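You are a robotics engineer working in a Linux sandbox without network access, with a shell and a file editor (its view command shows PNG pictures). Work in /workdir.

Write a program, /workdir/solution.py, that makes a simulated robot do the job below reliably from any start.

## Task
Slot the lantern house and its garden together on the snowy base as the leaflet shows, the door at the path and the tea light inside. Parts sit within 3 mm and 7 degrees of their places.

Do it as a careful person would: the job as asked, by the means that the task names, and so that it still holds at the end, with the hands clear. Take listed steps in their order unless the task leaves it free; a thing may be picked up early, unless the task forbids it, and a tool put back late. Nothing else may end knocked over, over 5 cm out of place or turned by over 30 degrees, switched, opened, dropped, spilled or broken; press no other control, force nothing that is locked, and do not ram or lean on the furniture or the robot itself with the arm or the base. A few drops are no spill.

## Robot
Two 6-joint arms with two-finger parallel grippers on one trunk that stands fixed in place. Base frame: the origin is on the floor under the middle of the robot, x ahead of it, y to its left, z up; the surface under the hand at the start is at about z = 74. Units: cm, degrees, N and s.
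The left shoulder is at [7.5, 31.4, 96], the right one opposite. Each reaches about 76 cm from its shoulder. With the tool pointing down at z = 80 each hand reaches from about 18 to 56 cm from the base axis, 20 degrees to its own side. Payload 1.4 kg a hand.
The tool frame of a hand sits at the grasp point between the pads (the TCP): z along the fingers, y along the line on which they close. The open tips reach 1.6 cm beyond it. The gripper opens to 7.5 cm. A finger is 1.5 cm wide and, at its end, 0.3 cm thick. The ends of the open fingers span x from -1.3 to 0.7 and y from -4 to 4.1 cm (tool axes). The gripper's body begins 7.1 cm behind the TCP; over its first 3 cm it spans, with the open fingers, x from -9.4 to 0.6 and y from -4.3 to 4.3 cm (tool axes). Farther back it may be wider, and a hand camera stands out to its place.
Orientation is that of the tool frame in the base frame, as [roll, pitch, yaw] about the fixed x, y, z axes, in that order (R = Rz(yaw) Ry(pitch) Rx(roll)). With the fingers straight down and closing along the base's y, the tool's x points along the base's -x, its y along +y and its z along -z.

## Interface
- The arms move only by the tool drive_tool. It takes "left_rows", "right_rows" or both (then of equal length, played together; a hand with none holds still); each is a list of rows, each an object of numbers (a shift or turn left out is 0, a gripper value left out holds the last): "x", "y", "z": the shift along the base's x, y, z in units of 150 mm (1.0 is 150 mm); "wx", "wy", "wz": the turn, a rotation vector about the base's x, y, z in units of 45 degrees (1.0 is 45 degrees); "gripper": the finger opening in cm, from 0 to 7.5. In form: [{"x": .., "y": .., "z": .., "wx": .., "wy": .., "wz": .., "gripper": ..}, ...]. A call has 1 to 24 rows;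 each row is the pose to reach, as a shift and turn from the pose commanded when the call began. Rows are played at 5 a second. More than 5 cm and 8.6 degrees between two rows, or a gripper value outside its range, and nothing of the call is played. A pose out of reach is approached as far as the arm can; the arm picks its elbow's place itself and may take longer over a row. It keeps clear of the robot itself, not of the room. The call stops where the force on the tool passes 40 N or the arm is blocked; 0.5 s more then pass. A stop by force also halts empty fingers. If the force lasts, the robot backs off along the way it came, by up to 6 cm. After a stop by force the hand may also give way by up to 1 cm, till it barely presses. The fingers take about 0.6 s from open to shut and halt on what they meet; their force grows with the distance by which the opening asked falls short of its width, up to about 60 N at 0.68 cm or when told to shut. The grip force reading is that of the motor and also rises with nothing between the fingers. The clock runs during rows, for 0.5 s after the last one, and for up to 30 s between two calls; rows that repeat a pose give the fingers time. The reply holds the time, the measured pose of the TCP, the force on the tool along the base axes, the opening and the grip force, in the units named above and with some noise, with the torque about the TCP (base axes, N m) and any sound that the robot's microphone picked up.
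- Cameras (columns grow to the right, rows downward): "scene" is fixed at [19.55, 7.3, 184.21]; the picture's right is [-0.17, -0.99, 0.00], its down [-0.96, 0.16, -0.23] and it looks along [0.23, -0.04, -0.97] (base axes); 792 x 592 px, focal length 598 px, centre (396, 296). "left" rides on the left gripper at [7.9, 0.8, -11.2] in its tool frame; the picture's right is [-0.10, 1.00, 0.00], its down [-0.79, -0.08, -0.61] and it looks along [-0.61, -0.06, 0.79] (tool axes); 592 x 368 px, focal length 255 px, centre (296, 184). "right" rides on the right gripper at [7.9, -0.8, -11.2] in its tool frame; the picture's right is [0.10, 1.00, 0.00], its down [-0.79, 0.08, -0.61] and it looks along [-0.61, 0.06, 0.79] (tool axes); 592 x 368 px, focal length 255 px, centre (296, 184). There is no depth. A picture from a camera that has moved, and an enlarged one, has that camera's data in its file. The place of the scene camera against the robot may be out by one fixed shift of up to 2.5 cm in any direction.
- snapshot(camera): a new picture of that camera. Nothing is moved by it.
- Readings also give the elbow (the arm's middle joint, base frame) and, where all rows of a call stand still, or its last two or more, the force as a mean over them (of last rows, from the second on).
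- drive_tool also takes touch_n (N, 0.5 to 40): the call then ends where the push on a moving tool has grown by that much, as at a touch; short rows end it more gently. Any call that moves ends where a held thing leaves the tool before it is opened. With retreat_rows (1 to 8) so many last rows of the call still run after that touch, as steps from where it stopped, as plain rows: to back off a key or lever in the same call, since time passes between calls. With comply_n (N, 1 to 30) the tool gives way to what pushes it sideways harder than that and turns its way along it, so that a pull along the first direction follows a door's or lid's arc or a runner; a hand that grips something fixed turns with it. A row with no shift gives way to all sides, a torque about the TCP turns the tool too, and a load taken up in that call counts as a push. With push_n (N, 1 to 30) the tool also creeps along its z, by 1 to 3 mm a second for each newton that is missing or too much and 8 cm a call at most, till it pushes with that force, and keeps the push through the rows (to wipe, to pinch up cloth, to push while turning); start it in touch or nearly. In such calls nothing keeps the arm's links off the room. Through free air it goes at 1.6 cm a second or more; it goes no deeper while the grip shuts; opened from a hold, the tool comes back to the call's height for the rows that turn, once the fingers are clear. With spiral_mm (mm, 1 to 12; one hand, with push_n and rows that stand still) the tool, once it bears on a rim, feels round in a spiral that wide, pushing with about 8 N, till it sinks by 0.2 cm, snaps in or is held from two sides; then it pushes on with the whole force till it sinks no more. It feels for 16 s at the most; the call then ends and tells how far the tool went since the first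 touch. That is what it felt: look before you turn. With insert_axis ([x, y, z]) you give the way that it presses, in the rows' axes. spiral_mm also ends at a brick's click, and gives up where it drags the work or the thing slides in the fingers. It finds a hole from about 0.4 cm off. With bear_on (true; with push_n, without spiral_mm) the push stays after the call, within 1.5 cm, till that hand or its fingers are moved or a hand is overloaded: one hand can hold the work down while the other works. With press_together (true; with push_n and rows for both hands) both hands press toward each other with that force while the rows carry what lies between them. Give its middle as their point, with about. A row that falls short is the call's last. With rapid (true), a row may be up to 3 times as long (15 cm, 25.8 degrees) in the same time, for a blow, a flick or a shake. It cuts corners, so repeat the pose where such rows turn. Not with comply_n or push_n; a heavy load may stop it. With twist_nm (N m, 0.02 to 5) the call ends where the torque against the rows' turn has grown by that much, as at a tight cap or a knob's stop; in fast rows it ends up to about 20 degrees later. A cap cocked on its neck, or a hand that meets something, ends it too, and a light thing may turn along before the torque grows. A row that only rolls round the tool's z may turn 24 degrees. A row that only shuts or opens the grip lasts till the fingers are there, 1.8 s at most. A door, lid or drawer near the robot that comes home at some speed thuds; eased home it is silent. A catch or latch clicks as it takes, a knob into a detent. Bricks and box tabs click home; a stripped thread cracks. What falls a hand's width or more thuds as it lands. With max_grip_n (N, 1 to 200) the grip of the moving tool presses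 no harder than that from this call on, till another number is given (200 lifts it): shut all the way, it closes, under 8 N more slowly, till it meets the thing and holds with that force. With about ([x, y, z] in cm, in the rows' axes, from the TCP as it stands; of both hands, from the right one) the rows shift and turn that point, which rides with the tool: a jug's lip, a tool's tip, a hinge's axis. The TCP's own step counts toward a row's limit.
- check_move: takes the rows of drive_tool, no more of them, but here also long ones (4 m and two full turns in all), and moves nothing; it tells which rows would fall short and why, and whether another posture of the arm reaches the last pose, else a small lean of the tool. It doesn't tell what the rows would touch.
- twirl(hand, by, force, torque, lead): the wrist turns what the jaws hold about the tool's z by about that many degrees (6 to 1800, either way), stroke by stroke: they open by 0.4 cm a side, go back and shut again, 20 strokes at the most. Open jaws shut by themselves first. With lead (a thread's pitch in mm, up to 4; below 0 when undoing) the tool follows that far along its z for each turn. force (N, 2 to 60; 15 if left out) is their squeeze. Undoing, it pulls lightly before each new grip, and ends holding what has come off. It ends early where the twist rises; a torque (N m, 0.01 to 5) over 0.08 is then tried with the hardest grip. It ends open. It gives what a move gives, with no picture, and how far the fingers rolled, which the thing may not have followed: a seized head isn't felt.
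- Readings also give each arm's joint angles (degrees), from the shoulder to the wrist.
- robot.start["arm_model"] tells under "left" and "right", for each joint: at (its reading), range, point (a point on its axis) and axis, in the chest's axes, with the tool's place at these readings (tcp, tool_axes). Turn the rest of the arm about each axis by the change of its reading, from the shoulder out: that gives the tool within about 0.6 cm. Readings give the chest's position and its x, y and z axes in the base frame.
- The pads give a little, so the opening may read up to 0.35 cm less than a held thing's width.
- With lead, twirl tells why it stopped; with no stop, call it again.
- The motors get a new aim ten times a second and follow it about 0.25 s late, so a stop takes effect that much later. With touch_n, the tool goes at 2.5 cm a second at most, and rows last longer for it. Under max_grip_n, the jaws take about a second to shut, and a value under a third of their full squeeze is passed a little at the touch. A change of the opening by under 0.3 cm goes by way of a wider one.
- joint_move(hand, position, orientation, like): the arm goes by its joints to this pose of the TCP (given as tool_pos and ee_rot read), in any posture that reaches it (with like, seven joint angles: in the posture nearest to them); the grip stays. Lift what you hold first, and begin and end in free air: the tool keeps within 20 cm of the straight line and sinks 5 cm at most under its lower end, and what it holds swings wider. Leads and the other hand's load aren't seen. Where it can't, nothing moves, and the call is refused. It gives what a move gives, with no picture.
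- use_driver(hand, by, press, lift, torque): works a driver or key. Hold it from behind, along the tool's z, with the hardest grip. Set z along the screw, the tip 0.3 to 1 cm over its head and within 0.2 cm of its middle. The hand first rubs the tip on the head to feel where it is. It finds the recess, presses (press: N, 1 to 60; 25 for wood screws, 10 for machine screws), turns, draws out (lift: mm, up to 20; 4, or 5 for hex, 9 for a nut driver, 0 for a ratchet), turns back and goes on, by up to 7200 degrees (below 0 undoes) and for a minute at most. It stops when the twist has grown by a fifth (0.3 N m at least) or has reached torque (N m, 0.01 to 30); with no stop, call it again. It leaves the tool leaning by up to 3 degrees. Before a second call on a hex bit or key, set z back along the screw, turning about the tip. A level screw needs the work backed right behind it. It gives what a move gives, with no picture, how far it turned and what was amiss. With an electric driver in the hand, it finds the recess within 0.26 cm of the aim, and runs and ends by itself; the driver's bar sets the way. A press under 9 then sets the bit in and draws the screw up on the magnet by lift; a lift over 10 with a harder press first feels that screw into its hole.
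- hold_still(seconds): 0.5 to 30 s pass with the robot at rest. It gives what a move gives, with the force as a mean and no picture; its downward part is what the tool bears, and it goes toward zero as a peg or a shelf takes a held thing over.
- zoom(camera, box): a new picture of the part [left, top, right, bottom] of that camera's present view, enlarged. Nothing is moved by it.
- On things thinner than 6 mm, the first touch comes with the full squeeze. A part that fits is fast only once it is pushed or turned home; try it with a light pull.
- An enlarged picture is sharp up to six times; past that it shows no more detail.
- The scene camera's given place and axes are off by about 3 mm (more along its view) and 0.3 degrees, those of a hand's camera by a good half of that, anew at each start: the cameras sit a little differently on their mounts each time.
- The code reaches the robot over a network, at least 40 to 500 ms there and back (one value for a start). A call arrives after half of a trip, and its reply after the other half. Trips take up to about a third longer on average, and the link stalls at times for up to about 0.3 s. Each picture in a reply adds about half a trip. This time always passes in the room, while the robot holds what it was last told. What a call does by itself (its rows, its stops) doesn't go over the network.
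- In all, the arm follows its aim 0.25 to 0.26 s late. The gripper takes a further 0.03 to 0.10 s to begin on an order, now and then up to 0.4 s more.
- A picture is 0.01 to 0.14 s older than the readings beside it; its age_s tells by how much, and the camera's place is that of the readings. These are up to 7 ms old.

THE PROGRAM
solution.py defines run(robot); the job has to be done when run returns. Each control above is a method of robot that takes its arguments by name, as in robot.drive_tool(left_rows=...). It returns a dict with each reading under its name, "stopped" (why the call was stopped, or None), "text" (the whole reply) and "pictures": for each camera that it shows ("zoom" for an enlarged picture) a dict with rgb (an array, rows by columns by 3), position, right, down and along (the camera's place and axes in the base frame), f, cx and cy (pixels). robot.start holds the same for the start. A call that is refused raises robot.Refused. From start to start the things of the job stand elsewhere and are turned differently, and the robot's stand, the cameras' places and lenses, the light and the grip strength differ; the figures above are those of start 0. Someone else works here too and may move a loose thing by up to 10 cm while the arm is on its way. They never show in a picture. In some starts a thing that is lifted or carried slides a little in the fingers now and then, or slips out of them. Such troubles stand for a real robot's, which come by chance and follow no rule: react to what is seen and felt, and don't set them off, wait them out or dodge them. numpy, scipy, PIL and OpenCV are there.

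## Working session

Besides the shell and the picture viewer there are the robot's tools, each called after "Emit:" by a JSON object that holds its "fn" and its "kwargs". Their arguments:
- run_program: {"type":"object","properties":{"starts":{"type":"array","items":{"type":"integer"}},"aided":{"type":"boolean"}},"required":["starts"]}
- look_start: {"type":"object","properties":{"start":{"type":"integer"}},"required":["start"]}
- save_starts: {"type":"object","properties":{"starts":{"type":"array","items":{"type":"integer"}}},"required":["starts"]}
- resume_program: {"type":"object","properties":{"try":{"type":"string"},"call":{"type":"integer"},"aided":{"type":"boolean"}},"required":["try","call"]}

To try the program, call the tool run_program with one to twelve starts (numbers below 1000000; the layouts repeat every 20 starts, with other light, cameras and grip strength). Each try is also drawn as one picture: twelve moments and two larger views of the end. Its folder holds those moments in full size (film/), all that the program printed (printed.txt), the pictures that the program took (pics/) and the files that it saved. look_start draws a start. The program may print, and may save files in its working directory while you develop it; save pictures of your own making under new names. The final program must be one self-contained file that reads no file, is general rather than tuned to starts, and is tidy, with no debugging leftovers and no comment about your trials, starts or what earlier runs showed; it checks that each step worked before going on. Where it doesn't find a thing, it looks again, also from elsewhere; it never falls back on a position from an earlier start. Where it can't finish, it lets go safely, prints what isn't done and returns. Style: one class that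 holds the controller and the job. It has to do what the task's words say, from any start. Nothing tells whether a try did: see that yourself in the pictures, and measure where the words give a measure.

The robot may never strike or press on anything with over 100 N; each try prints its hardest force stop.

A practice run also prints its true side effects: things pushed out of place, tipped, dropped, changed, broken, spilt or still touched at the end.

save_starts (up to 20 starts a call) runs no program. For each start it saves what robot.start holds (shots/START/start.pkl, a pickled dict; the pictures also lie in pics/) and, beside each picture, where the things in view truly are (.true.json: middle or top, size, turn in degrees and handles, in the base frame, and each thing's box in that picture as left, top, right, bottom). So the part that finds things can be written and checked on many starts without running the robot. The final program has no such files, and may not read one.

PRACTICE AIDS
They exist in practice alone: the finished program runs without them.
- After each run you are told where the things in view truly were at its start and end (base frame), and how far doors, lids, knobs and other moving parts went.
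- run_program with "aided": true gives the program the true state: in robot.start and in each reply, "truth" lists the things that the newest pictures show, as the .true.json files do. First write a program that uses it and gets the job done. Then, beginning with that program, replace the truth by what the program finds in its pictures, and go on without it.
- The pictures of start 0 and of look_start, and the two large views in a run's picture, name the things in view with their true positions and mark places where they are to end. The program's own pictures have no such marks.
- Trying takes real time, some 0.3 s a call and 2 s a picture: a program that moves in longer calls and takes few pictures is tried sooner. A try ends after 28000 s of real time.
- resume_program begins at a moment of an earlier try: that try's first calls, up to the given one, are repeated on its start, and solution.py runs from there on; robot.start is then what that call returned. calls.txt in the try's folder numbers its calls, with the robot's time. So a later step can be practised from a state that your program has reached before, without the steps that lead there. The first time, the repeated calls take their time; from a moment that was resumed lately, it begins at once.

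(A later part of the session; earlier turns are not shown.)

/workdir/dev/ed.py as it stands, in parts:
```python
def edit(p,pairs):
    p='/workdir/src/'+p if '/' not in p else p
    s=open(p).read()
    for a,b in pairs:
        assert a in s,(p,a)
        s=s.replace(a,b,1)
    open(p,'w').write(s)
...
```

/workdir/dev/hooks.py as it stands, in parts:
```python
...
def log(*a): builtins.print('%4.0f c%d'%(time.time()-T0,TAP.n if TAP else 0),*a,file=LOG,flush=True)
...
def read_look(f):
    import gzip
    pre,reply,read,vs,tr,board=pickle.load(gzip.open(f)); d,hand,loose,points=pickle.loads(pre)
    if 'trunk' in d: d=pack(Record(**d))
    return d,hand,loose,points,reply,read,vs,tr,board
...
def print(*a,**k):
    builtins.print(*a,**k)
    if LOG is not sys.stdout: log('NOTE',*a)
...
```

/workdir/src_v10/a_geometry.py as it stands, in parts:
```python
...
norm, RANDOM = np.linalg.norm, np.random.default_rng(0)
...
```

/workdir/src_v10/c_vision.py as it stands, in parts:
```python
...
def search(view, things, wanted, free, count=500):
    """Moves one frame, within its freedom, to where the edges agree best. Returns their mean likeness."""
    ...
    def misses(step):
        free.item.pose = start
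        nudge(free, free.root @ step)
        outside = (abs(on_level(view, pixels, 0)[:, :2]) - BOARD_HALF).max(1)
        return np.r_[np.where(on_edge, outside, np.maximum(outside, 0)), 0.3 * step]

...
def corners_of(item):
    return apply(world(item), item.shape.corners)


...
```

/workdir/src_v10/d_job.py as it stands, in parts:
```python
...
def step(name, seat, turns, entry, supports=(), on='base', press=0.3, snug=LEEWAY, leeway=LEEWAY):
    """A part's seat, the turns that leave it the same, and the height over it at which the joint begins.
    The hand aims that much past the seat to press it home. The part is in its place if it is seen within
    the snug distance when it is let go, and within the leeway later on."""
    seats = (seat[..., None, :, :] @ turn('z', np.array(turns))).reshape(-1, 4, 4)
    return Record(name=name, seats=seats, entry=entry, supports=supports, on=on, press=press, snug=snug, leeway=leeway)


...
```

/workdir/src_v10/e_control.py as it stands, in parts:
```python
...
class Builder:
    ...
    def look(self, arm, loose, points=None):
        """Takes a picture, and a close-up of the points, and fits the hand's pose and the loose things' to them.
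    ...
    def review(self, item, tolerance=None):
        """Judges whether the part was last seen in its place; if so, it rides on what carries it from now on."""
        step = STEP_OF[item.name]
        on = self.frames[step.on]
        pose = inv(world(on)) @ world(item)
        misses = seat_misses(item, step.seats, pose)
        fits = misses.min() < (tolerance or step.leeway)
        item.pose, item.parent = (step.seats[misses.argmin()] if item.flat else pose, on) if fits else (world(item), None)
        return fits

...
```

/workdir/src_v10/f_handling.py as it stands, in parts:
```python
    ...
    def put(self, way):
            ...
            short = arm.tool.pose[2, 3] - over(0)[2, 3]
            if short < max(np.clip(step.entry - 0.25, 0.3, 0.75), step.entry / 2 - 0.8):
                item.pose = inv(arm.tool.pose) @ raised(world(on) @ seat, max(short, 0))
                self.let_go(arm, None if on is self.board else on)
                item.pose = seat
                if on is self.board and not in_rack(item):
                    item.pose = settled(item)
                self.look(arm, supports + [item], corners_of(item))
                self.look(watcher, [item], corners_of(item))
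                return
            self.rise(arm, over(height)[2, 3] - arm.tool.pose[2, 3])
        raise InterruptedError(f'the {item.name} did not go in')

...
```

```bash
cd /workdir; python3 - <<'EOF'
import glob,re,numpy as np
worst={}
for f in sorted(glob.glob('runs/03[679]_start*/log.txt')):
    out=[]
    for l in open(f):
        if 'released roof' in l or 'FINAL' in l:
            v=np.array(re.search(r'\[(.*)\]',l).group(1).split(),float)
            if abs(v[:3]).max()>1: continue
            if 'FINAL' in l: worst.setdefault(l.split('FINAL ')[1].split(' [')[0],[]).append(round(float(np.linalg.norm(v)),2))
            if 'roof' in l: out.append('%s%.2f,%.2f%s'%('| ' if 'FINAL' in l else '',v[0],v[1],'X' if 'not seated' in l else ''))
    print(f[5:8],f[14:17],' '.join(out),end=' ;; ')
print()
for k,v in worst.items(): print(k,sorted(v)[-4:])
EOF
```

```text
036 132 0.01,-0.09 0.00,-0.10 | 0.06,-0.07 ;; 036 133 0.11,-0.04 0.07,-0.04 | -0.00,0.05 ;; 036 136 0.04,0.01 -0.02,0.02 0.28,-0.06X | 0.17,-0.01 ;; 036 137 -0.01,-0.01 0.08,-0.02 | 0.03,0.00 ;; 036 138 -0.02,-0.00 0.01,0.06 | -0.05,-0.00 ;; 036 139 -0.04,-0.03 -0.05,-0.04 | -0.10,0.00 ;; 036 141 -0.02,-0.00 -0.07,0.02 | -0.03,-0.08 ;; 036 143 -0.07,0.02 -0.05,-0.03 | -0.06,-0.04 ;; 036 144 -0.04,-0.03 -0.04,0.02 | -0.16,-0.04 ;; 036 146 0.00,-0.03 -0.28,-0.17X 0.01,0.00 | -0.03,-0.02 ;; 036 149 -0.01,-0.01 -0.01,-0.02 | -0.16,-0.08 ;; 036 154 -0.03,-0.04 -0.03,-0.04 | -0.04,-0.10 ;; 037 155 -0.03,0.01 -0.05,0.00 | -0.01,-0.08 ;; 037 156 -0.05,-0.10 -0.07,-0.05 | 0.01,-0.09 ;; 037 157 0.03,-0.02 0.13,-0.04 | 0.04,-0.03 ;; 037 158 0.01,0.00 0.02,0.02 | 0.00,0.00 ;; 037 160 0.00,-0.06 -0.00,0.00 | -0.07,-0.03 ;; 037 163 0.03,-0.08 -0.04,-0.01 | -0.01,0.00 ;; 037 165 -0.02,-0.00 0.06,0.01 | -0.18,-0.07 ;; 037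 166 -0.02,-0.02 -0.00,-0.19 | -0.14,-0.27 ;; 037 169 0.04,0.03 0.09,0.04 | 0.11,0.05 ;; 037 172 0.03,-0.04 -0.02,0.07 | 0.03,0.13 ;; 037 174 0.02,-0.02 0.00,-0.06 | -0.07,-0.03 ;; 037 189 0.00,0.03 -0.01,-0.04 | -0.08,-0.06 ;; 039 161 0.02,-0.01 -0.04,0.02 | -0.07,0.05 ;; 039 162 0.04,-0.04 0.02,-0.01 | 0.11,0.05 ;; 039 164 0.06,-0.02 -0.03,0.02 | -0.03,-0.08 ;; 039 166 -0.03,-0.04 -0.01,-0.14 | -0.07,0.07 ;; 039 167 0.09,0.01 0.12,-0.01 | 0.10,0.00 ;; 039 168 -0.13,-0.05 -0.13,-0.01 | -0.11,0.01 ;; 039 170 -0.00,-0.03 -0.04,0.13 | 0.02,0.03 ;; 039 171 -0.19,-0.01X -0.04,-0.02 0.07,0.01 | 0.14,0.01 ;; 039 172 -0.04,-0.04 -0.10,0.04 | -0.06,0.12 ;; 039 173 0.00,-0.04 0.01,-0.01 | -0.00,-0.10 ;; 039 177 0.13,-0.05 0.36,-0.09X 0.35,-0.05X 0.30,-0.05X 0.34,-0.04X 0.02,-0.04 | -0.05,-0.05 ;; 039 189 -0.04,0.04 0.05,0.03 | 0.07,0.11 ;; 
tea light [0.14, 0.17, 0.17, 0.18]
door wall [0.11, 0.11, 0.15, 0.16]
window wall [0.14, 0.16, 0.17, 0.17]
first gable [0.14, 0.14, 0.15, 0.18]
second gable [0.15, 0.15, 0.16, 0.18]
roof [0.17, 0.18, 0.22, 0.3]
chimney [0.16, 0.18, 0.18, 0.18]
first tabbed half [0.15, 0.16, 0.16, 0.16]
second tabbed half [0.14, 0.14, 0.16, 0.17]
first pointed half [0.16, 0.16, 0.16, 0.18]
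second pointed half [0.14, 0.14, 0.16, 0.17]
snowman [0.14, 0.21, 0.27, 0.32]
fence [0.12, 0.13, 0.13, 0.14]
```

```bash
cd /workdir; grep -H "FINAL" runs/03[4-9]_start*/log.txt | grep -E "tilt ([2-9]|[0-9][0-9])$" | sed 's/  */ /g' | cut -c6-120; grep -H "released snowman" runs/03[679]_start*/log.txt | sed 's/  */ /g' | cut -c6-17,35-120 | awk '{print}' | head -40
```

```text
035_start129/log.txt:1456 c1193 FINAL roof [ 0.31 -0.19 0.31] yaw 4 tilt 4
035_start129/log.txt:1456 c1193 FINAL chimney [ 0.44 -0.03 0.11] yaw 4 tilt 4
036_start136/log.txt:2201 c1613 FINAL snowman [ 0.03 0.18 -0.1 ] yaw 0 tilt 4
036_start138/log.txt:1220 c951 FINAL snowman [-0.01 0.14 -0. ] yaw 0 tilt 4
037_start155/log.txt:1147 c858 FINAL snowman [-0.05 -0.32 -0. ] yaw 0 tilt 4
037_start166/log.txt:1332 c890 FINAL snowman [ 0.22 0.12 -0.1 ] yaw -1 tilt 9
037_start166/log.txt:1332 c890 FINAL fence [ 0.81 -1.79 0.75] yaw -177 tilt 10
039_start171/log.txt:1314 c878 FINAL first pointed half [0.1 0.08 0.1 ] yaw -180 tilt 2
039_start177/log.txt:1728 c957 FINAL snowman [ 0.01 0.14 -0. ] yaw 0 tilt 3
036_start1320 released snowman [-0. 0. 0. -0. 0. 0.] 0.00/0 SITS
036_start1332 released snowman [ 0.11 0. 0.08 1.17 1.07 -0.12] 0.78/95 SITS
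036_start1360 released snowman [ 0.02 0. 0.05 3.11 -1.77 2.6 ] 0.61/102 SITS
036_start1373 released snowman [ 0.03 0. 0.11 0.39 1.05 -0.01] 0.77/121 SITS
036_start1387 released snowman [ 0.09 0. 0.04 -2.28 2.13 -0.25] 0.74/108 SITS
036_start1395 released snowman [ 0.01 0. 0.04 -2.79 0.03 0.1 ] 0.70/161 SITS
036_start1411 released snowman [ 0.02 0. 0.1 0.47 1.68 -0.11] 0.79/126 SITS
036_start1435 released snowman [ 0.01 -0. 0.19 0.41 0.55 0.01] 0.69/39 SITS
036_start1449 released snowman [ 0.06 0. 0.11 0.28 1.05 -0.26] 0.77/105 SITS
036_start1462 released snowman [ 0.01 -0. 0.16 0.2 0.73 -0.01] 0.57/61 SITS
036_start1499 released snowman [ -0.11 -15.66 -1.2 -0.08 -2.47 135.21] 0.78/157 not seated
036_start14927 released snowman [ -0.12 -15.66 -1.2 -0.08 -2.43 135.33] 0.77/156 not seated
036_start1547 released snowman [ 0.03 -0. 0.08 1.13 1.52 -0.31] 0.78/109 SITS
037_start1556 released snowman [ 0. 0. 0.03 0.98 -1.28 -0.44] 0.68/160 SITS
037_start1563 released snowman [ 0.01 -0. 0.12 1.35 -0.42 0.14] 0.60/110 SITS
037_start1579 released snowman [ 0.03 0. 0.16 0.01 0.33 -0.14] 0.68/103 SITS
037_start1581 released snowman [-0. -0. 0.14 -0.66 -0.99 0.17] 0.77/107 SITS
037_start1602 released snowman [ 0.06 -0. 0.07 1.08 1.28 -0.06] 0.75/127 SITS
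037_start1634 released snowman [ 0.02 -0. 0.13 -2.1 0.41 -0.21] 0.67/64 SITS
037_start1651 released snowman [ 0.08 0. 0.12 0.28 1.26 -0.12] 0.83/108 SITS
037_start1669 released snowman [-0.02 0. 0.1 -2.24 -0.14 0.03] 0.73/138 SITS
037_start1691 released snowman [ 0.01 0. 0.09 -2.22 -1.53 -0.05] 0.71/137 SITS
037_start1729 released snowman [ 0. 0. -0. 0. 0. 0.] 0.00/0 SITS
037_start1745 released snowman [ 0.02 0. 0.08 -1.35 2.06 -0.29] 0.81/123 SITS
039_start1610 released snowman [ 0.02 0. 0.14 0.44 1.55 -0.03] 0.83/105 SITS
039_start1623 released snowman [ 0.01 0. 0.05 -2.04 -0.82 -0.18] 0.72/159 SITS
039_start1645 released snowman [ 0.05 0. 0.07 -2.03 1.78 -0.14] 0.73/103 SITS
039_start1662 released snowman [-0.02 0. 0.08 -2.48 -0.13 0.03] 0.74/141 SITS
039_start1677 released snowman [-0.03 -0. 0.14 0.15 0.41 -0.02] 0.81/107 SITS
039_start1681 released snowman [-0.03 0. 0.15 0.23 -0.62 -0.07] 0.80/111 SITS
039_start1706 released snowman [ 0.01 0. 0.07 -1.44 0.72 0.09] 0.70/153 SITS
039_start1711 released snowman [-0. -0. 0.05 1.3 0.53 0.07] 0.55/79 SITS
039_start1720 released snowman [-0. 0. 0. 0. 0. 0.] 0.00/0 SITS
039_start1739 released snowman [ 0.06 0. 0.07 1.08 1.52 -0.31] 0.78/108 SITS
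039_start1772 released snowman [ 0.06 0. 0.13 -2.68 0.82 -0.04] 0.75/98 SITS
039_start1891 released snowman [ 0.01 0. 0.08 -2.23 -1.45 0.08] 0.70/130 SITS
```

```bash
cd /workdir; export OMP_NUM_THREADS=1; cat > /tmp/j.py <<'EOF'
import sys; sys.path.insert(0,'/workdir/dev')
from off import *
import glob
for run in sorted(glob.glob('/workdir/runs/03[679]_start*')):
    L=open(run+'/log.txt').read().split('\n')
    a=[int(l.split()[1][1:]) for l in L if 'released snowman' in l and 'SITS' in l]; b=[int(l.split()[1][1:]) for l in L if 'released fence' in l and 'SITS' in l]
    if not a or not b: continue
    out=[]
    for f in sorted(glob.glob(run+'/l*.pk'),key=lambda f:int(f.split('/l')[-1][:-3])):
        n=int(f.split('/l')[-1][:-3])
        if n<a[0]-14: continue
        d,hand,loose,points,reply,read,vs,tr,board=read_look(f)
        out.append(('S' if n==a[0] else 'F' if n==b[0] else '')+str(tr['snowman'][0]['tilt']))
    print(run[-12:],' '.join(out))
EOF
python3 /tmp/j.py | cut -c1-110
```

```text
036_start132 1 1 1 0 S0 0 0 0 0 0 0 0 0 0 0 0 0 0 F0 0 0 0 0 0 0
036_start133 1 0 0 0 S0 0 0 0 0 0 0 0 0 0 0 0 0 F0 0 0 0 0 0 0
036_start136 0 0 0 0 S0 0 0 0 0 0 0 0 0 0 0 0 0 0 0 0 22 4 4 4 4 4 4 4 4 4 4 4 4 4 4 4 4 4 4 4 4 4 4 4 4 4 4 F
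036_start137 1 1 1 0 S0 0 0 0 0 0 0 0 0 0 0 0 0 F0 0 0 0 0 0 0
036_start138 1 1 4 S4 4 4 4 4 4 4 4 4 4 4 F4 4 4 4 4 4 4
036_start139 1 0 0 0 S0 0 0 0 0 0 0 0 0 0 0 F0 0 0 0 0 0 0
036_start141 1 1 1 0 S0 0 0 0 0 0 0 0 0 0 0 0 0 F0 0 0 0 0 0 0
036_start143 1 1 1 0 S0 0 0 0 0 0 0 0 0 0 0 0 0 0 0 F0 0 0 0 0 0 0
036_start144 1 1 1 0 S0 0 0 0 0 0 0 0 0 0 0 F0 0 0 0 0 0 0
036_start146 1 1 1 0 S0 0 0 0 0 0 0 0 0 0 0 0 0 0 0 F0 0 0 0 0 0 0
036_start154 2 1 1 0 S0 0 0 0 0 0 0 0 0 0 0 0 F0 0 0 0 0 0 0
037_start155 0 0 0 4 S4 4 4 4 4 4 4 4 4 4 4 4 4 4 4 4 4 4 4 F4 4 4 4 4 4 4 4
037_start156 1 0 0 0 S0 0 0 0 0 0 0 0 0 0 F0 0 0 0 0 0 0
037_start157 1 1 1 0 S0 0 0 0 0 0 0 0 0 0 0 0 0 0 0 F0 0 0 0 0 0 0
037_start158 0 0 0 0 S0 0 0 0 0 0 0 0 0 0 0 0 0 0 F0 0 0 0 0 0
037_start160 0 0 0 S0 0 0 0 0 0 0 0 0 0 0 0 0 0 0 0 0 F0 0 0 0 0 0 0
037_start163 0 0 0 0 S0 0 0 0 0 0 0 0 0 0 0 0 0 0 0 0 0 0 0 0 0 0 0 0 0 0 0 0 F0 0 0 0 0 0 0
037_start165 0 1 1 0 S0 0 0 0 0 0 0 0 0 0 0 0 0 0 0 0 F0 0 0 0 0 0 0
037_start169 3 3 3 0 S0 0 0 0 0 0 0 0 0 0 0 0 0 0 F0 0 0 0 0 0 0
037_start172 1 0 0 0 S0 0 0 0 0 0 0 0 0 0 0 F0 0 0 0 0 0 0
037_start174 1 1 1 2 S2 2 2 2 2 0 0 0 0 0 0 F0 0 0 0 0 0 0
039_start161 1 1 1 0 S0 0 0 0 0 0 0 0 0 0 0 0 0 0 F0 0 0 0 0 0 0
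039_start162 0 0 0 0 S0 0 0 0 0 0 0 0 0 0 0 0 0 F0 0 0 0 0 0 0
039_start164 0 0 0 3 S3 3 3 3 3 3 3 3 3 3 3 3 3 0 F0 0 0 0 0 0 0
039_start166 0 0 0 0 S0 0 0 0 0 0 0 0 0 0 0 F0 0 0 0 0 0 0
039_start167 1 1 1 0 S0 0 0 0 0 0 0 0 0 0 0 0 F0 0 0 0 0 0 0
039_start168 0 0 0 0 S0 0 0 0 0 0 0 0 0 0 0 0 0 0 0 0 0 F0 0 0 0 0 0 0
039_start170 0 0 0 0 S0 0 0 0 0 0 0 0 0 0 0 0 0 0 0 F0 0 0 0 0 0 0
039_start171 0 0 0 1 S1 1 1 1 1 1 1 1 1 1 1 1 1 1 F1 1 1 1 1 1 1
039_start172 0 0 0 S0 0 0 0 0 0 0 0 0 0 0 0 0 0 0 0 0 F0 0 0 0 0 0 0
039_start173 0 1 1 0 S0 0 0 0 0 0 0 0 0 0 0 0 0 0 F0 0 0 0 0 0 0
039_start177 1 0 0 3 S3 3 3 3 3 3 3 3 3 3 3 F3 3 3 3 3 3 3
039_start189 3 2 2 0 S0 0 0 0 0 0 0 0 0 0 0 0 F0 0 0 0 0 0 0
```

```bash
cd /workdir; for r in 036_start138 037_start155 039_start164 039_start177 039_start161 039_start162 039_start167; do echo == $r; grep "STEP snowman" runs/$r/log.txt | cut -c6-120| sed 's/  */ /g'; grep -B14 "released snowman" runs/$r/log.txt | grep -E "snowman|feel|!" | cut -c6-150 | sed 's/  */ /g; s/the force on the tool changed.*//'; done; grep -n "def tab" -A6 src/b_models.py; grep -n "SLOTS" src/b_models.py; grep -n "def base_shape" -A22 src/b_models.py
```

```text
== 036_start138
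c816 STEP snowman base left 1.2 [ 0. 0. 4.3 0. -0. 180. ] w 0.3
c862 snowman 0.86/76 [-0.02 -0.01 -0.02 0.09 0.03 0.04] err [-0.02 0.13 0.11] yaw 104.7/105.0 tilt 0.4/1
c867 snowman 0.85/78 [-0.02 -0.01 -0. 0.08 -0.02 0.04] err [-0.04 0.1 0.14] yaw 104.7/105.0 tilt 0.3/1
c868 feel left 0.09 F [0.1, 0.6, -0.3]
c869 ! stopped in row 6 (left hand): 
c871 ! stopped in row 4 (left hand): 
c871 feel left 0.44 F [-2.0, 1.5, 0.3]
c877 snowman 0.74/108 [ 0.09 0. 0.04 -2.28 2.13 -0.25] err [-0.01 0.15 0.03] yaw 104.6/105.0 tilt 3.1/4
c877 released snowman [ 0.09 0. 0.04 -2.28 2.13 -0.25] 0.74/108 SITS
== 037_start155
c715 STEP snowman base left 0.7 [ 0. 0. 4.3 0. -10. 0. ] w 0.3
c752 snowman 0.73/109 [ 0.02 -0.02 0.05 -0.05 0.07 0.03] err [-0.03 -0.07 0.21] yaw -29.5/-29.0 tilt 0.0/0
c757 snowman 0.77/108 [-0.01 0.01 -0.02 -0.1 0.05 0.05] err [-0.01 0. 0.15] yaw -30.0/-30.0 tilt 0.0/0
c759 feel left 0.08 F [1.5, -0.8, 1.4]
c760 ! stopped in row 3 (left hand): 
c760 feel left 0.47 F [0.2, -2.6, 1.6]
c766 snowman 0.68/160 [ 0. 0. 0.03 0.98 -1.28 -0.44] err [0.06 0.19 0.03] yaw -30.4/-30.0 tilt 1.6/4
c766 released snowman [ 0. 0. 0.03 0.98 -1.28 -0.44] 0.68/160 SITS
== 039_start164
c653 STEP snowman base left 0.7 [ 0. 0. 4.3 0. -0. 180. ] w 0.3
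c692 snowman 0.86/69 [-0.01 0. 0.01 0.04 -0.02 -0.01] err [ 0.01 -0.01 0.2 ] yaw 120.4/120.2 tilt 0.4/0
c697 snowman 0.87/69 [-0.01 0.01 0.02 0.02 -0.16 -0.03] err [-0.01 -0.07 0.22] yaw 120.4/120.2 tilt 0.2/0
c698 feel left 0.07 F [-1.1, 0.9, 1.0]
c699 ! stopped in row 5 (left hand): 
c699 feel left 0.45 F [1.0, -0.2, 1.5]
c705 snowman 0.73/103 [ 0.05 0. 0.07 -2.03 1.78 -0.14] err [0.02 0.13 0.07] yaw 120.2/120.2 tilt 2.7/3
c705 released snowman [ 0.05 0. 0.07 -2.03 1.78 -0.14] 0.73/103 SITS
== 039_start177
c825 STEP snowman base left 3.3 [ 0. 0. 4.3 0. -0. 180. ] w 0.3
c869 snowman 0.74/82 [-0.04 -0. -0.3 0.08 0.49 0.07] err [0.08 0.11 0.21] yaw 74.5/74.6 tilt 0.8/1
c874 snowman 0.77/82 [-0.03 -0. -0. 0.07 0.1 0.04] err [0.04 0.14 0.2 ] yaw 74.5/74.6 tilt 0.5/0
c875 feel left 0.09 F [0.3, 0.3, -0.4]
c876 ! stopped in row 4 (left hand): 
c876 feel left 0.52 F [0.2, 0.8, 2.0]
c882 snowman 0.75/98 [ 0.06 0. 0.13 -2.68 0.82 -0.04] err [0.02 0.12 0.13] yaw 74.2/74.6 tilt 2.8/3
c882 released snowman [ 0.06 0. 0.13 -2.68 0.82 -0.04] 0.75/98 SITS
== 039_start161
c705 STEP snowman base left 1.0 [ 0. 0. 4.3 0. -0. 180. ] w 0.3
c756 snowman 0.90/72 [-0.03 0.02 0.01 -0.01 0.3 -0.04] err [ 0.06 -0.1 0.16] yaw 119.7/119.8 tilt 0.3/1
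c761 snowman 0.86/75 [ 0.05 0. -0.03 0.02 -0.14 -0.04] err [ 0.07 -0.1 0.2 ] yaw 119.9/119.8 tilt 0.4/1
c763 feel left 0.11 F [1.0, -0.6, -0.1]
c764 ! stopped in row 4 (left hand): 
c764 feel left 0.43 F [0.0, 0.2, 0.5]
c770 snowman 0.83/105 [ 0.02 0. 0.14 0.44 1.55 -0.03] err [ 0.01 -0.04 0.13] yaw 119.8/119.8 tilt 1.6/0
c770 released snowman [ 0.02 0. 0.14 0.44 1.55 -0.03] 0.83/105 SITS
== 039_start162
c712 STEP snowman base left 0.8 [ 0. 0. 4.3 0. -10. 0. ] w 0.3
c749 snowman 0.76/121 [-0. 0. -0.01 -0.13 0.1 0.04] err [0.04 0. 0.21] yaw -29.4/-28.8 tilt 0.5/0
c754 snowman 0.75/121 [ 0.02 -0. 0.02 -0.13 -0.04 0.05] err [-0.02 -0.04 0.19] yaw -29.3/-28.8 tilt 0.2/0
c755 feel left 0.10 F [-0.4, 0.8, -0.2]
c756 ! stopped in row 5 (left hand): 
c757 ! stopped in row 4 (left hand): 
c757 feel left 0.46 F [-1.3, 0.7, 1.4]
c763 snowman 0.72/159 [ 0.01 0. 0.05 -2.04 -0.82 -0.18] err [0.01 0.09 0.04] yaw -29.4/-28.8 tilt 2.2/0
c763 released snowman [ 0.01 0. 0.05 -2.04 -0.82 -0.18] 0.72/159 SITS
== 039_start167
c682 STEP snowman base left 0.6 [ 0. 0. 4.3 0. -0. 180. ] w 0.3
c724 snowman 0.91/71 [-0.09 0.01 0.04 0.11 0.35 -0. ] err [0.03 0.01 0.13] yaw 89.5/90.0 tilt 0.5/1
c729 snowman 0.91/72 [ 0.02 -0. -0.03 0.12 0.02 0.01] err [-0. 0.01 0.16] yaw 89.4/90.0 tilt 0.0/1
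c730 feel left 0.05 F [0.0, 0.1, 1.3]
c731 ! stopped in row 5 (left hand): 
c731 feel left 0.46 F [1.6, -1.4, 4.1]
c737 snowman 0.81/107 [-0.03 -0. 0.14 0.15 0.41 -0.02] err [-0.02 -0.02 0.14] yaw 89.6/90.0 tilt 0.4/0
c737 released snowman [-0.03 -0. 0.14 0.15 0.41 -0.02] 0.81/107 SITS
57:def tab(half, colour, rim=WOOD):
58-    return ply(symmetric([(half - 0.2, 0), (half, 0.25), (half, 1)]), colour, rim)
59-
60-
61-def printed(outline, colour):
62-    """A mark on both faces of a plate."""
63-    return prism(outline, 1, -PLY / 2 - 0.005, PLY / 2 + 0.005, colour, decal=True)
--
121:def tabbed_tree_shape():
122-    return shape([tab(1.2, GREEN), ply(symmetric([(2.4, 1), (2.4, 1.3), (1.4, 3.4)]), GREEN),
123-                  ply(symmetric([(1.9, 3.4), (1.5, 4.35)]), GREEN)]
124-                 + ply_pair([(0.18, 4.35), (1.5, 4.35), (0.97, 5.6), (0.18, 5.6)], GREEN)
125-                 + ply_pair([(0.18, 5.6), (1.4, 5.6), (0.67, 7.8), (0.38, 7.8), (0.18, 7.4)], GREEN))
126-
127-
185:SLOTS = {'door wall': (0, -0.3, 4.88), 'window wall': (0, 5.3, 4.88), 'left': (-8.3, 3.5, 2.48),
194:                 + [paint(rectangle(x - size / 2, x + size / 2, y - 0.32, y + 0.32), SLOT) for x, y, size in SLOTS.values()]
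189:def base_shape():
190-    """Its origin lies in the middle of its top; the path leads toward -y."""
191-    outer, inner = ellipse(0, RING_Y, 2.15, 2.15, 20), ellipse(0, RING_Y, 1.88, 1.88, 20)
192-    stones = [(0, -1.7), (-0.4, -3.1), (0.1, -4.5), (-0.3, -5.9), (0.1, -7.2)]
193-    return shape([prism(rectangle(-11, 11, -8, 8), 2, -BASE_HEIGHT, 0, WHITE)]
194-                 + [paint(rectangle(x - size / 2, x + size / 2, y - 0.32, y + 0.32), SLOT) for x, y, size in SLOTS.values()]
195-                 + [paint(ellipse(x, y, 0.64, 0.47, 10), STONE) for x, y in stones]
196-                 + [prism([outer[i - 1], outer[i], inner[i], inner[i - 1]], 2, 0, 0.5, CREAM) for i in range(20)], 1.0)
197-
198-
199-# Where each flat part stands on the board (x, y, yaw), and the length of its rack.
200-RACKS = {'door wall': (-12, 21.5, -90, 4.8), 'window wall': (-6.5, 21.5, -90, 4.8),
201-         'first gable': (-9, -16.5, 0, 4.0), 'second gable': (-9, -21.7, 0, 4.0),
202-         'first tabbed half': (-1, 17.5, -90, 2.4), 'second tabbed half': (-1, 26, -90, 2.4),
203-         'first pointed half': (-2.5, -27.2, 0, 4.4), 'second pointed half': (-11, -27.2, 0, 4.4),
204-         'snowman': (5, 17, -90, 1.8), 'fence': (5, 25.5, -90, 4.4)}
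205-RACK_POINTS = np.vstack([apply(planar(x, y, 0, yaw), [(u, v, 0) for u, v in rectangle(-size / 2, size / 2, -0.7, 0.7)])
206-                         for x, y, yaw, size in RACKS.values()])
207-
208-
209-def board_shape():
210-    x, y = BOARD_HALF
211-    solids = [prism(rectangle(-x, x, -y, y), 2, low, high, colour)
```

```bash
cd /workdir; cat > /tmp/e.py <<'EOF'
import sys; sys.path.insert(0,'/workdir/dev'); from ed import *
edit('e_control.py',[
('''if so, it rides on what carries it from now on."""''','''if so, it rides on what carries it from now on.
        A view that shows little of the base tells less about that."""'''),
("fits = misses.min() < (tolerance or step.leeway)","fits = misses.min() < (tolerance or step.leeway) + 0.13 * (self.base.amount < 20)"),
])
edit('f_handling.py',[
("""                self.look(watcher, [item], corners_of(item))
                return""","""                self.look(watcher, (supports if on.parent else []) + [item], corners_of(item))
                return"""),
])
EOF
python3 /tmp/e.py; cat src/[a-g]_*.py > /tmp/clean.py; python3 -m pyflakes /tmp/clean.py; awk 'length>125 {print FILENAME":"FNR": "length}' src/*.py; python3 - <<'EOF'
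import ast,re,collections
s=open('/tmp/clean.py').read(); t=ast.parse(s)
names=[n.name for n in ast.walk(t) if isinstance(n,ast.FunctionDef)]+[x.id for n in t.body if isinstance(n,ast.Assign) for tg in n.targets for x in ast.walk(tg) if isinstance(x,ast.Name)]
c=collections.Counter(re.findall(r'\w+',s)); print([n for n in names if c[n]<2])
EOF
sed -n 1,329p src/c_vision.py
```

```text
src/b_models.py:72: 126
src/c_vision.py:416: 129
src/c_vision.py:435: 130
src/c_vision.py:437: 129
src/d_job.py:68: 126
src/d_job.py:83: 128
src/d_job.py:142: 134
src/d_job.py:158: 139
src/d_job.py:162: 133
src/d_job.py:164: 133
src/e_control.py:147: 126
src/e_control.py:160: 128
src/e_control.py:436: 129
src/e_control.py:491: 127
src/f_handling.py:146: 126
src/f_handling.py:154: 130
src/f_handling.py:161: 129
src/f_handling.py:245: 126
['wrap', 'run', '__init__']

# --------------------------------------------------------------------------------------- vision

OPPONENT = np.array([[0.2, 0.2, 0.2], [1, -1, 0], [-0.35, -0.35, 0.7]], np.float32).T
HALF_SHADE = 0.65


def thing(name, model=None, pose=None, parent=None):
    """A frame in the world, with or without a shape. Its pose counts from its parent."""
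    pose = np.eye(4) if pose is None else pose
    return Record(name=name, shape=model, pose=pose, parent=parent, share=0.0, amount=0.0, flat=False, known=True)


def world(item):
    return item.pose if item.parent is None else world(item.parent) @ item.pose


def rides_on(item, carrier):
    return item is carrier or (item.parent is not None and rides_on(item.parent, carrier))


def present(item):
    return item.known and (item.parent is None or present(item.parent))


def among(item, things):
    return any(item is other for other in things)


def camera_pose(picture):
    pose = shift(*picture['position'])
    axes = np.array([picture['right'], picture['down'], picture['along']], float).T
    pose[:3, :3] = Rotation.from_matrix(axes).as_matrix()
    return pose


def make_view(picture, camera):
    rgb = np.asarray(picture['rgb'], np.float32)
    return Record(camera=camera, f=picture['f'], centre=np.array([picture['cx'], picture['cy']], float), rgb=rgb,
                  size=np.array(rgb.shape[1::-1]), image=cv2.GaussianBlur(rgb @ OPPONENT, (0, 0), 0.7),
                  slopes={}, enlarged=None, screens=[])


def frozen(view, screens):
    """The view as it stays when the camera has moved on, with the screens that stood in it."""
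    camera, *screens = [thing(item.name, item.shape, world(item)) for item in [view.camera] + screens]
    return Record(**{**vars(view), 'camera': camera, 'screens': screens})


def to_pixels(view, points):
    """Points in the camera's axes as pixels."""
    return view.centre + view.f * points[..., :2] / np.maximum(points[..., 2:], 0.5)


def project(view, points):
    return to_pixels(view, apply(inv(world(view.camera)), points))


def rays(view, pixels):
    """Directions in the camera's axes, of depth 1."""
    return np.concatenate([(pixels - view.centre) / view.f, np.ones(pixels.shape[:-1] + (1,))], -1)


def on_level(view, pixels, z):
    """Where the pixels' rays meet a horizontal plane."""
    pose = world(view.camera)
    directions = rays(view, np.asarray(pixels, float)) @ pose[:3, :3].T
    return pose[:3, 3] + directions * (z - pose[2, 3]) / np.minimum(directions[..., 2:], -1e-3)


def cast(view, things, pixels):
    """Depth, thing and colour that the model shows at these pixels: dim, as upright faces mostly are, and well lit."""
    (x, y, _), camera = rays(view, pixels).T.astype(np.float32, order='C'), inv(world(view.camera))
    depth, owner = np.full(len(pixels), np.inf, np.float32), np.full(len(pixels), -1)
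    colour, upward = np.tile(np.array(OAK, float), (len(pixels), 1)), np.ones(len(pixels))

    def within(low, high, some):
        return (x[some] > low[0]) & (x[some] < high[0]) & (y[some] > low[1]) & (y[some] < high[1]) & (depth[some] > low[2])

    for index, item in enumerate(things + view.screens):
        model, pose = item.shape, camera @ world(item)
        seen = apply(pose, model.points).T.astype(np.float32)
        seen[:2] /= np.maximum(seen[2], 0.1)
        low, high = seen.min(1), seen.max(1)
        low[:2, low[2] < 0.5], high[:2, low[2] < 0.5], low[2, high[2] < 0.5] = -np.inf, np.inf, np.inf
        near = np.flatnonzero(within(low.min(1), high.max(1), slice(None)))
        if not len(near):
            continue
        piece, ray = np.nonzero(within(low[..., None], high[..., None], near))
        (a, b, c, d), ray = (model.planes @ inv(pose)).T.astype(np.float32).take(piece, 2), near[ray]
        slope = a * x[ray] + b * y[ray] + c
        reach = -d / np.where(slope == 0, 1e-9, slope)
        entry = np.where(slope < 0, reach, -np.inf)
        enter, leave = entry.max(0), np.where(slope < 0, np.inf, reach).min(0)
        hit = np.flatnonzero((enter > 0.5) & (enter < np.minimum(leave, depth[ray])))
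        hit = hit[np.argsort(-enter[hit])]
        piece, face, ray = piece[hit], entry[:, hit].argmax(0), ray[hit]
        depth[ray], owner[ray], colour[ray] = enter[hit], index, model.colours[piece, face]
        upward[ray] = (model.planes[..., :3] @ world(item)[2, :3])[piece, face]
    height = apply(world(view.camera), rays(view, pixels) * np.minimum(depth, 200)[:, None])[:, 2]
    return depth, owner, *[colour * (sidelight + (1 - sidelight) * upward.clip(0))[:, None]
                           for sidelight in (0.28 + 0.08 * height.clip(0, 4), 0.8)]


def edge_on(view, item):
    """Whether the item is a plate of which the view shows too little to go by."""
    way = (inv(world(item)) @ world(view.camera))[:3, 3] - item.shape.centre
    return item.flat and abs(way[1]) < 0.2 * norm(way)


def edge_samples(view, things, wanted, spacing=7.0):
    """Points on the wanted things' visible edges, with the change of colour to expect across them.
    Between faces of one colour the light decides which is the brighter, so the change may go either way."""
    camera, found = inv(world(view.camera)), []
    for index, item in enumerate(things):
        if not among(item, wanted) or edge_on(view, item):
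            continue
        pose = camera @ world(item)
        ends = item.shape.edges
        pieces = np.ceil(norm(ends[:, 1] - ends[:, 0], axis=1) / 3).astype(int)
        edge = np.repeat(np.arange(len(ends)), pieces)
        rank = np.arange(len(edge)) - np.repeat(np.cumsum(pieces) - pieces, pieces)
        span = (ends[edge, 1] - ends[edge, 0]) / pieces[edge, None]
        start, sharp = ends[edge, 0] + span * rank[:, None], item.shape.sharp[edge]
        a, b = apply(pose, start), apply(pose, start + span)
        line = to_pixels(view, b) - to_pixels(view, a)
        length = norm(line, axis=1)
        count = np.where((np.minimum(a[:, 2], b[:, 2]) > 3) & (length > 2.5), np.ceil(length / spacing), 0).astype(int)
        edge = np.repeat(np.arange(len(start)), count)
        along = (np.arange(len(edge)) - np.repeat(np.cumsum(count) - count, count) + 0.5) / count[edge]
        points = start[edge] + span[edge] * along[:, None]
        seen = apply(pose, points)
        pixels = to_pixels(view, seen)
        keep = ((pixels > 3) & (pixels < view.size - 3)).all(1)
        if view.enlarged is not None:
            keep &= ((pixels < view.enlarged[:2]) | (pixels > view.enlarged[2:])).any(1)
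        normal = line[edge, ::-1] * (1, -1) / length[edge, None]
        weight = np.minimum(length[edge] / count[edge] / spacing, 1)
        found.append(np.c_[np.full(len(edge), index), points, pixels, normal, seen[:, 2], weight, sharp[edge]][keep])
    rows = np.vstack(found) if found else np.zeros((0, 11))
    cell = np.c_[rows[:, 0], np.floor(rows[:, 4:6] / 1.5), np.round(abs(rows[:, 6]) * 4), np.floor(rows[:, 8] * 2)]
    rows = rows[np.unique(cell, axis=0, return_index=True)[1]]
    rows = rows[cast(view, things, rows[:, 4:6])[0] > rows[:, 8] - 0.06]
    beside = rows[:, 4:6] + np.array([-1.3, -0.4, 0.4, 1.3])[:, None, None] * rows[:, 6:8]
    depth, owner, dim, lit = (a.reshape((4, len(rows)) + a.shape[1:]) for a in cast(view, things, beside.reshape(-1, 2)))
    contrast, lit = ((colour[2] + colour[3] - colour[0] - colour[1]) / 2 @ OPPONENT for colour in (dim, lit))
    masked = ((owner != rows[:, 0]) & (depth < rows[:, 8] - 0.5)).any(0)
    either = (colour_angle(dim, dim[0]) < 0.01).all(0)
    outline = np.ptp(np.minimum(depth[1:3], 200), axis=0) > 0.4
    distinct = (norm(contrast, axis=1) > 9) & ((rows[:, 10] > 0) | ~either)
    keep = (distinct | either & outline) & (owner == rows[:, 0]).any(0) & ~masked
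    contrast[either] = np.maximum(abs(contrast[either]), (25, 0, 0))
    rows, lit = rows[keep], np.where(norm(lit, axis=1, keepdims=True) > 9, lit, contrast)
    return Record(owner=rows[:, 0].astype(int), points=rows[:, 1:4], pixels=rows[:, 4:6], normal=rows[:, 6:8],
                  depth=rows[:, 8], weight=rows[:, 9], contrast=contrast[keep], lit=lit[keep], either=either[keep])


def sample_image(image, pixels):
    flat = (pixels.reshape(-1, pixels.shape[-2], 2) - 0.5).astype(np.float32)
    values = cv2.remap(image, flat[..., 0], flat[..., 1], cv2.INTER_LINEAR, borderMode=cv2.BORDER_REPLICATE)
    return values.reshape(pixels.shape[:-1] + (-1,))


def likeness(change, contrast, either):
    """How strong a change of colour is in the expected way, and from 0 to 1 how well it agrees."""
    size = norm(contrast, axis=-1)
    along = (change * contrast).sum(-1) / size
    along = np.maximum(along, -along * either)
    return along, along / (along + 0.25 * size + 3) * (along / (norm(change, axis=-1) + 1e-3)) ** 2


def edge_peaks(view, samples, reach):
    """The likeliest edges across each sample: their offsets in pixels and their merits."""
    steps = np.arange(-reach - 2, reach + 3.0)
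    line = samples.pixels[:, None] + steps[:, None] * samples.normal[:, None]
    tangent = samples.normal[:, None, ::-1] * (1, -1)
    profile = sum(sample_image(view.image, line + k * tangent) for k in (-1.5, 0, 1.5)) / 3
    change = (profile[:, 2:] - profile[:, :-2]) * 1.5
    strength, merit = np.max([likeness(change, contrast[:, None], samples.either[:, None])
                              for contrast in (samples.contrast, samples.lit)], 0)
    before, here, after = strength[:, :-2], strength[:, 1:-1], strength[:, 2:]
    merit = merit[:, 1:-1] * ((here >= before) & (here > after))
    offset = steps[2:-2] + np.clip(0.5 * (before - after) / np.minimum(before - 2 * here + after, -1e-6), -0.5, 0.5)
    best = np.argsort(-merit, axis=1)[:, :4]
    return np.take_along_axis(offset, best, 1), np.take_along_axis(merit, best, 1)


def placed(things, samples):
    poses = np.array([world(item) for item in things])[samples.owner]
    return np.einsum('nij,nj->ni', poses[:, :3, :3], samples.points) + poses[:, :3, 3]


def carried(view, things, samples, item):
    """For each sample: 1 if it moves with the frame, -1 if the camera does, 0 if both or neither."""
    riders = np.array([rides_on(other, item) for other in things], float)
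    return riders[samples.owner] - rides_on(view.camera, item)


def freedom(item, spread, pivot=None):
    """How far a frame may be off, in the pivot's axes: standard deviations of its shift and turn, or a covariance."""
    pivot = np.eye(4) if pivot is None else inv(world(item)) @ pivot
    root = np.linalg.cholesky(spread) if np.ndim(spread) == 2 else np.diag(np.maximum(spread, 1e-3))
    return Record(item=item, pivot=tidy(pivot), root=root, expected=item.pose @ pivot)


def nudge(free, step):
    free.item.pose = tidy(free.item.pose @ free.pivot @ from_vector(step) @ inv(free.pivot))


def poses_of(freedoms):
    return [(free.item, free.item.pose) for free in freedoms]


def restore(poses):
    for item, pose in poses:
        item.pose = pose


def linearised(view, things, samples, freedoms):
    """How far each sample has moved across its edge, and the derivative by the frames' poses."""
    points, camera = placed(things, samples), world(view.camera)
    seen = apply(inv(camera), points)
    moved = ((to_pixels(view, seen) - samples.pixels) * samples.normal).sum(1)
    pull = np.c_[samples.normal, -(samples.normal * seen[:, :2]).sum(1) / seen[:, 2]] * (view.f / seen[:, 2:])
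    columns = []
    for free in freedoms:
        pose = world(free.item) @ free.pivot
        way = pull @ camera[:3, :3].T @ pose[:3, :3]
        lever = np.radians(np.cross(apply(inv(pose), points), way))
        columns.append(np.c_[way, lever] * carried(view, things, samples, free.item)[:, None])
    return moved, np.hstack(columns)


def refine(views, things, wanted, freedoms, reaches=(10, 4)):
    """Fits the free frames to the edges. Notes on each wanted thing the amount of its edges in view and the
    share that agree. Returns the covariance of the frames."""
    root = block_diag(*[free.root for free in freedoms])
    stiffness = np.linalg.inv(root @ root.T)
    for reach in reaches:
        sets = [(view, edge_samples(view, things, wanted)) for view in views]
        sets = [(view, samples, *edge_peaks(view, samples, reach)) for view, samples in sets if len(samples.owner)]
        for width in np.r_[np.geomspace(reach * 0.6, 1.0, 7), 1.0]:
            normal = stiffness
            gradient = -stiffness @ np.concatenate([to_vector(inv(free.expected) @ free.item.pose @ free.pivot)
                                                    for free in freedoms])
            agree, total = np.zeros(len(things)), np.zeros(len(things))
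            for view, samples, offsets, merits in sets:
                moved, jacobian = linearised(view, things, samples, freedoms)
                noise = np.hypot(0.7, 0.012 * view.f / samples.depth)
                loose = norm(jacobian @ root, axis=1)
                scale = np.hypot(noise, np.minimum(width, 2 * loose))[:, None]
                miss = offsets - moved[:, None]
                votes = merits ** 2 / (1 + (miss / scale) ** 2 / 2) ** 2
                best = votes.argmax(1)[:, None]
                miss, vote, merit = (np.take_along_axis(a, best, 1)[:, 0] for a in (miss, votes, merits))
                weight = vote * samples.weight / noise ** 2
                normal = normal + jacobian.T @ (jacobian * weight[:, None])
                gradient += jacobian.T @ (weight * miss)
                good = (merit > 0.25) & (abs(miss) < 1 + noise)
                agree += np.bincount(samples.owner, samples.weight * good, len(things))
                total += np.bincount(samples.owner, samples.weight, len(things))
            for free, change in zip(freedoms, np.linalg.solve(normal, gradient).reshape(-1, 6)):
                nudge(free, change)
    for item, good, amount in zip(things, agree, total):
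        if among(item, wanted):
            item.share, item.amount = good / max(amount, 1e-6), amount
    return np.linalg.inv(normal)


def slopes(view, blur):
    if blur not in view.slopes:
        smooth = cv2.GaussianBlur(view.image, (0, 0), blur)
        view.slopes[blur] = [np.ascontiguousarray(g * 2.5 * blur, np.float32) for g in np.gradient(smooth, axis=(1, 0))]
    return view.slopes[blur]


def search(view, things, wanted, free, count=500):
    """Moves one frame, within its freedom, to where the edges agree best. Returns their mean likeness."""
    samples = edge_samples(view, things, wanted)
    sign = carried(view, things, samples, free.item)
    chosen = RANDOM.permutation(np.flatnonzero(sign))
    chosen = chosen[np.argsort(-samples.weight[chosen] * RANDOM.uniform(0.2, 1, len(chosen)))[:240]]
    if len(chosen) < 6:
        return 0.0
    pose = world(free.item) @ free.pivot
    points, to_camera = apply(inv(pose), placed(things, samples)[chosen]), inv(world(view.camera)) @ pose
    normal, contrast = samples.normal[chosen].astype(np.float32), samples.contrast[chosen].astype(np.float32)
    jacobian = linearised(view, things, samples, [free])[1][chosen] @ free.root
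    stretch, axes = np.linalg.eigh(jacobian.T @ jacobian / len(chosen))
    stretch = np.sqrt(np.maximum(stretch, 1e-9))
    width, best = stretch.max(), np.zeros((1, 6))
    while True:
        steps = RANDOM.normal(size=(count, 6)) * np.minimum(1, width / stretch) @ axes.T
        steps[:len(best)] = 0
        tries = best[np.arange(count) % len(best)] + steps
        moves = from_vector(tries @ free.root.T)
        pixels = to_pixels(view, apply(to_camera @ (moves if sign[chosen[0]] > 0 else inv(moves)), points))
        across, down = slopes(view, 2.0 ** int(np.clip(np.log2(width / 2), 0, 3)))
        change = sample_image(across, pixels) * normal[:, :1] + sample_image(down, pixels) * normal[:, 1:]
        inside = ((pixels > 0) & (pixels < view.size)).all(-1)
        merit = np.where(inside, likeness(change, contrast, samples.either[chosen])[1], 0.12).mean(1)
        merit -= 0.002 * (tries ** 2).sum(1)
        best = tries[np.argsort(-merit)[:12]]
        if width < 2.5:
            nudge(free, free.root @ best[0])
            return merit.max()
        width /= 1.8


def colour_angle(a, b):
    cos = (a * np.asarray(b, float)).sum(-1) / (norm(a, axis=-1) * norm(b, axis=-1) + 1e-6)
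    return np.arccos(np.clip(cos, -1, 1))


def balance(view):
    """The factors that give the board its usual colour."""
    rgb = view.rgb[::2, ::2].reshape(-1, 3)
    board = colour_angle(rgb, TEAL) < 0.12
    return TEAL / np.median(rgb[board], 0) if board.sum() > 200 else 1


def balanced_colours(view):
    """Every other pixel with its colour."""
    rgb = cv2.resize(view.rgb, None, fx=0.5, fy=0.5, interpolation=cv2.INTER_AREA)
    pixels = np.indices(rgb.shape[:2])[::-1].reshape(2, -1).T * 2 + 1.0
    return pixels, rgb.reshape(-1, 3) * balance(view)
def spot_map(points, weights, cell=0.5, half=110):
python3.13: No module named pyflakes
```

```bash
cd /workdir; ls; wc -l src/*.py dev/hooks.py; cat dev/make.sh
```

```text
dev
log.txt
mont.py
pics
runs
shots
show_truth.py
solution.py
src
src_old
src_v1
src_v10
src_v2
src_v3
src_v4
src_v5
src_v6
src_v7
src_v8
src_v9
start0
   176 src/a_geometry.py
   276 src/b_models.py
   507 src/c_vision.py
   199 src/d_job.py
   551 src/e_control.py
   527 src/f_handling.py
    11 src/g_run.py
   172 dev/hooks.py
  2419 total
#!/bin/bash
cd /workdir; cat src/[a-g]_*.py dev/hooks.py $1 > solution.py; python3 -m pyflakes solution.py 2>/dev/null | head; python3 -c "import ast;ast.parse(open('solution.py').read())"
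```

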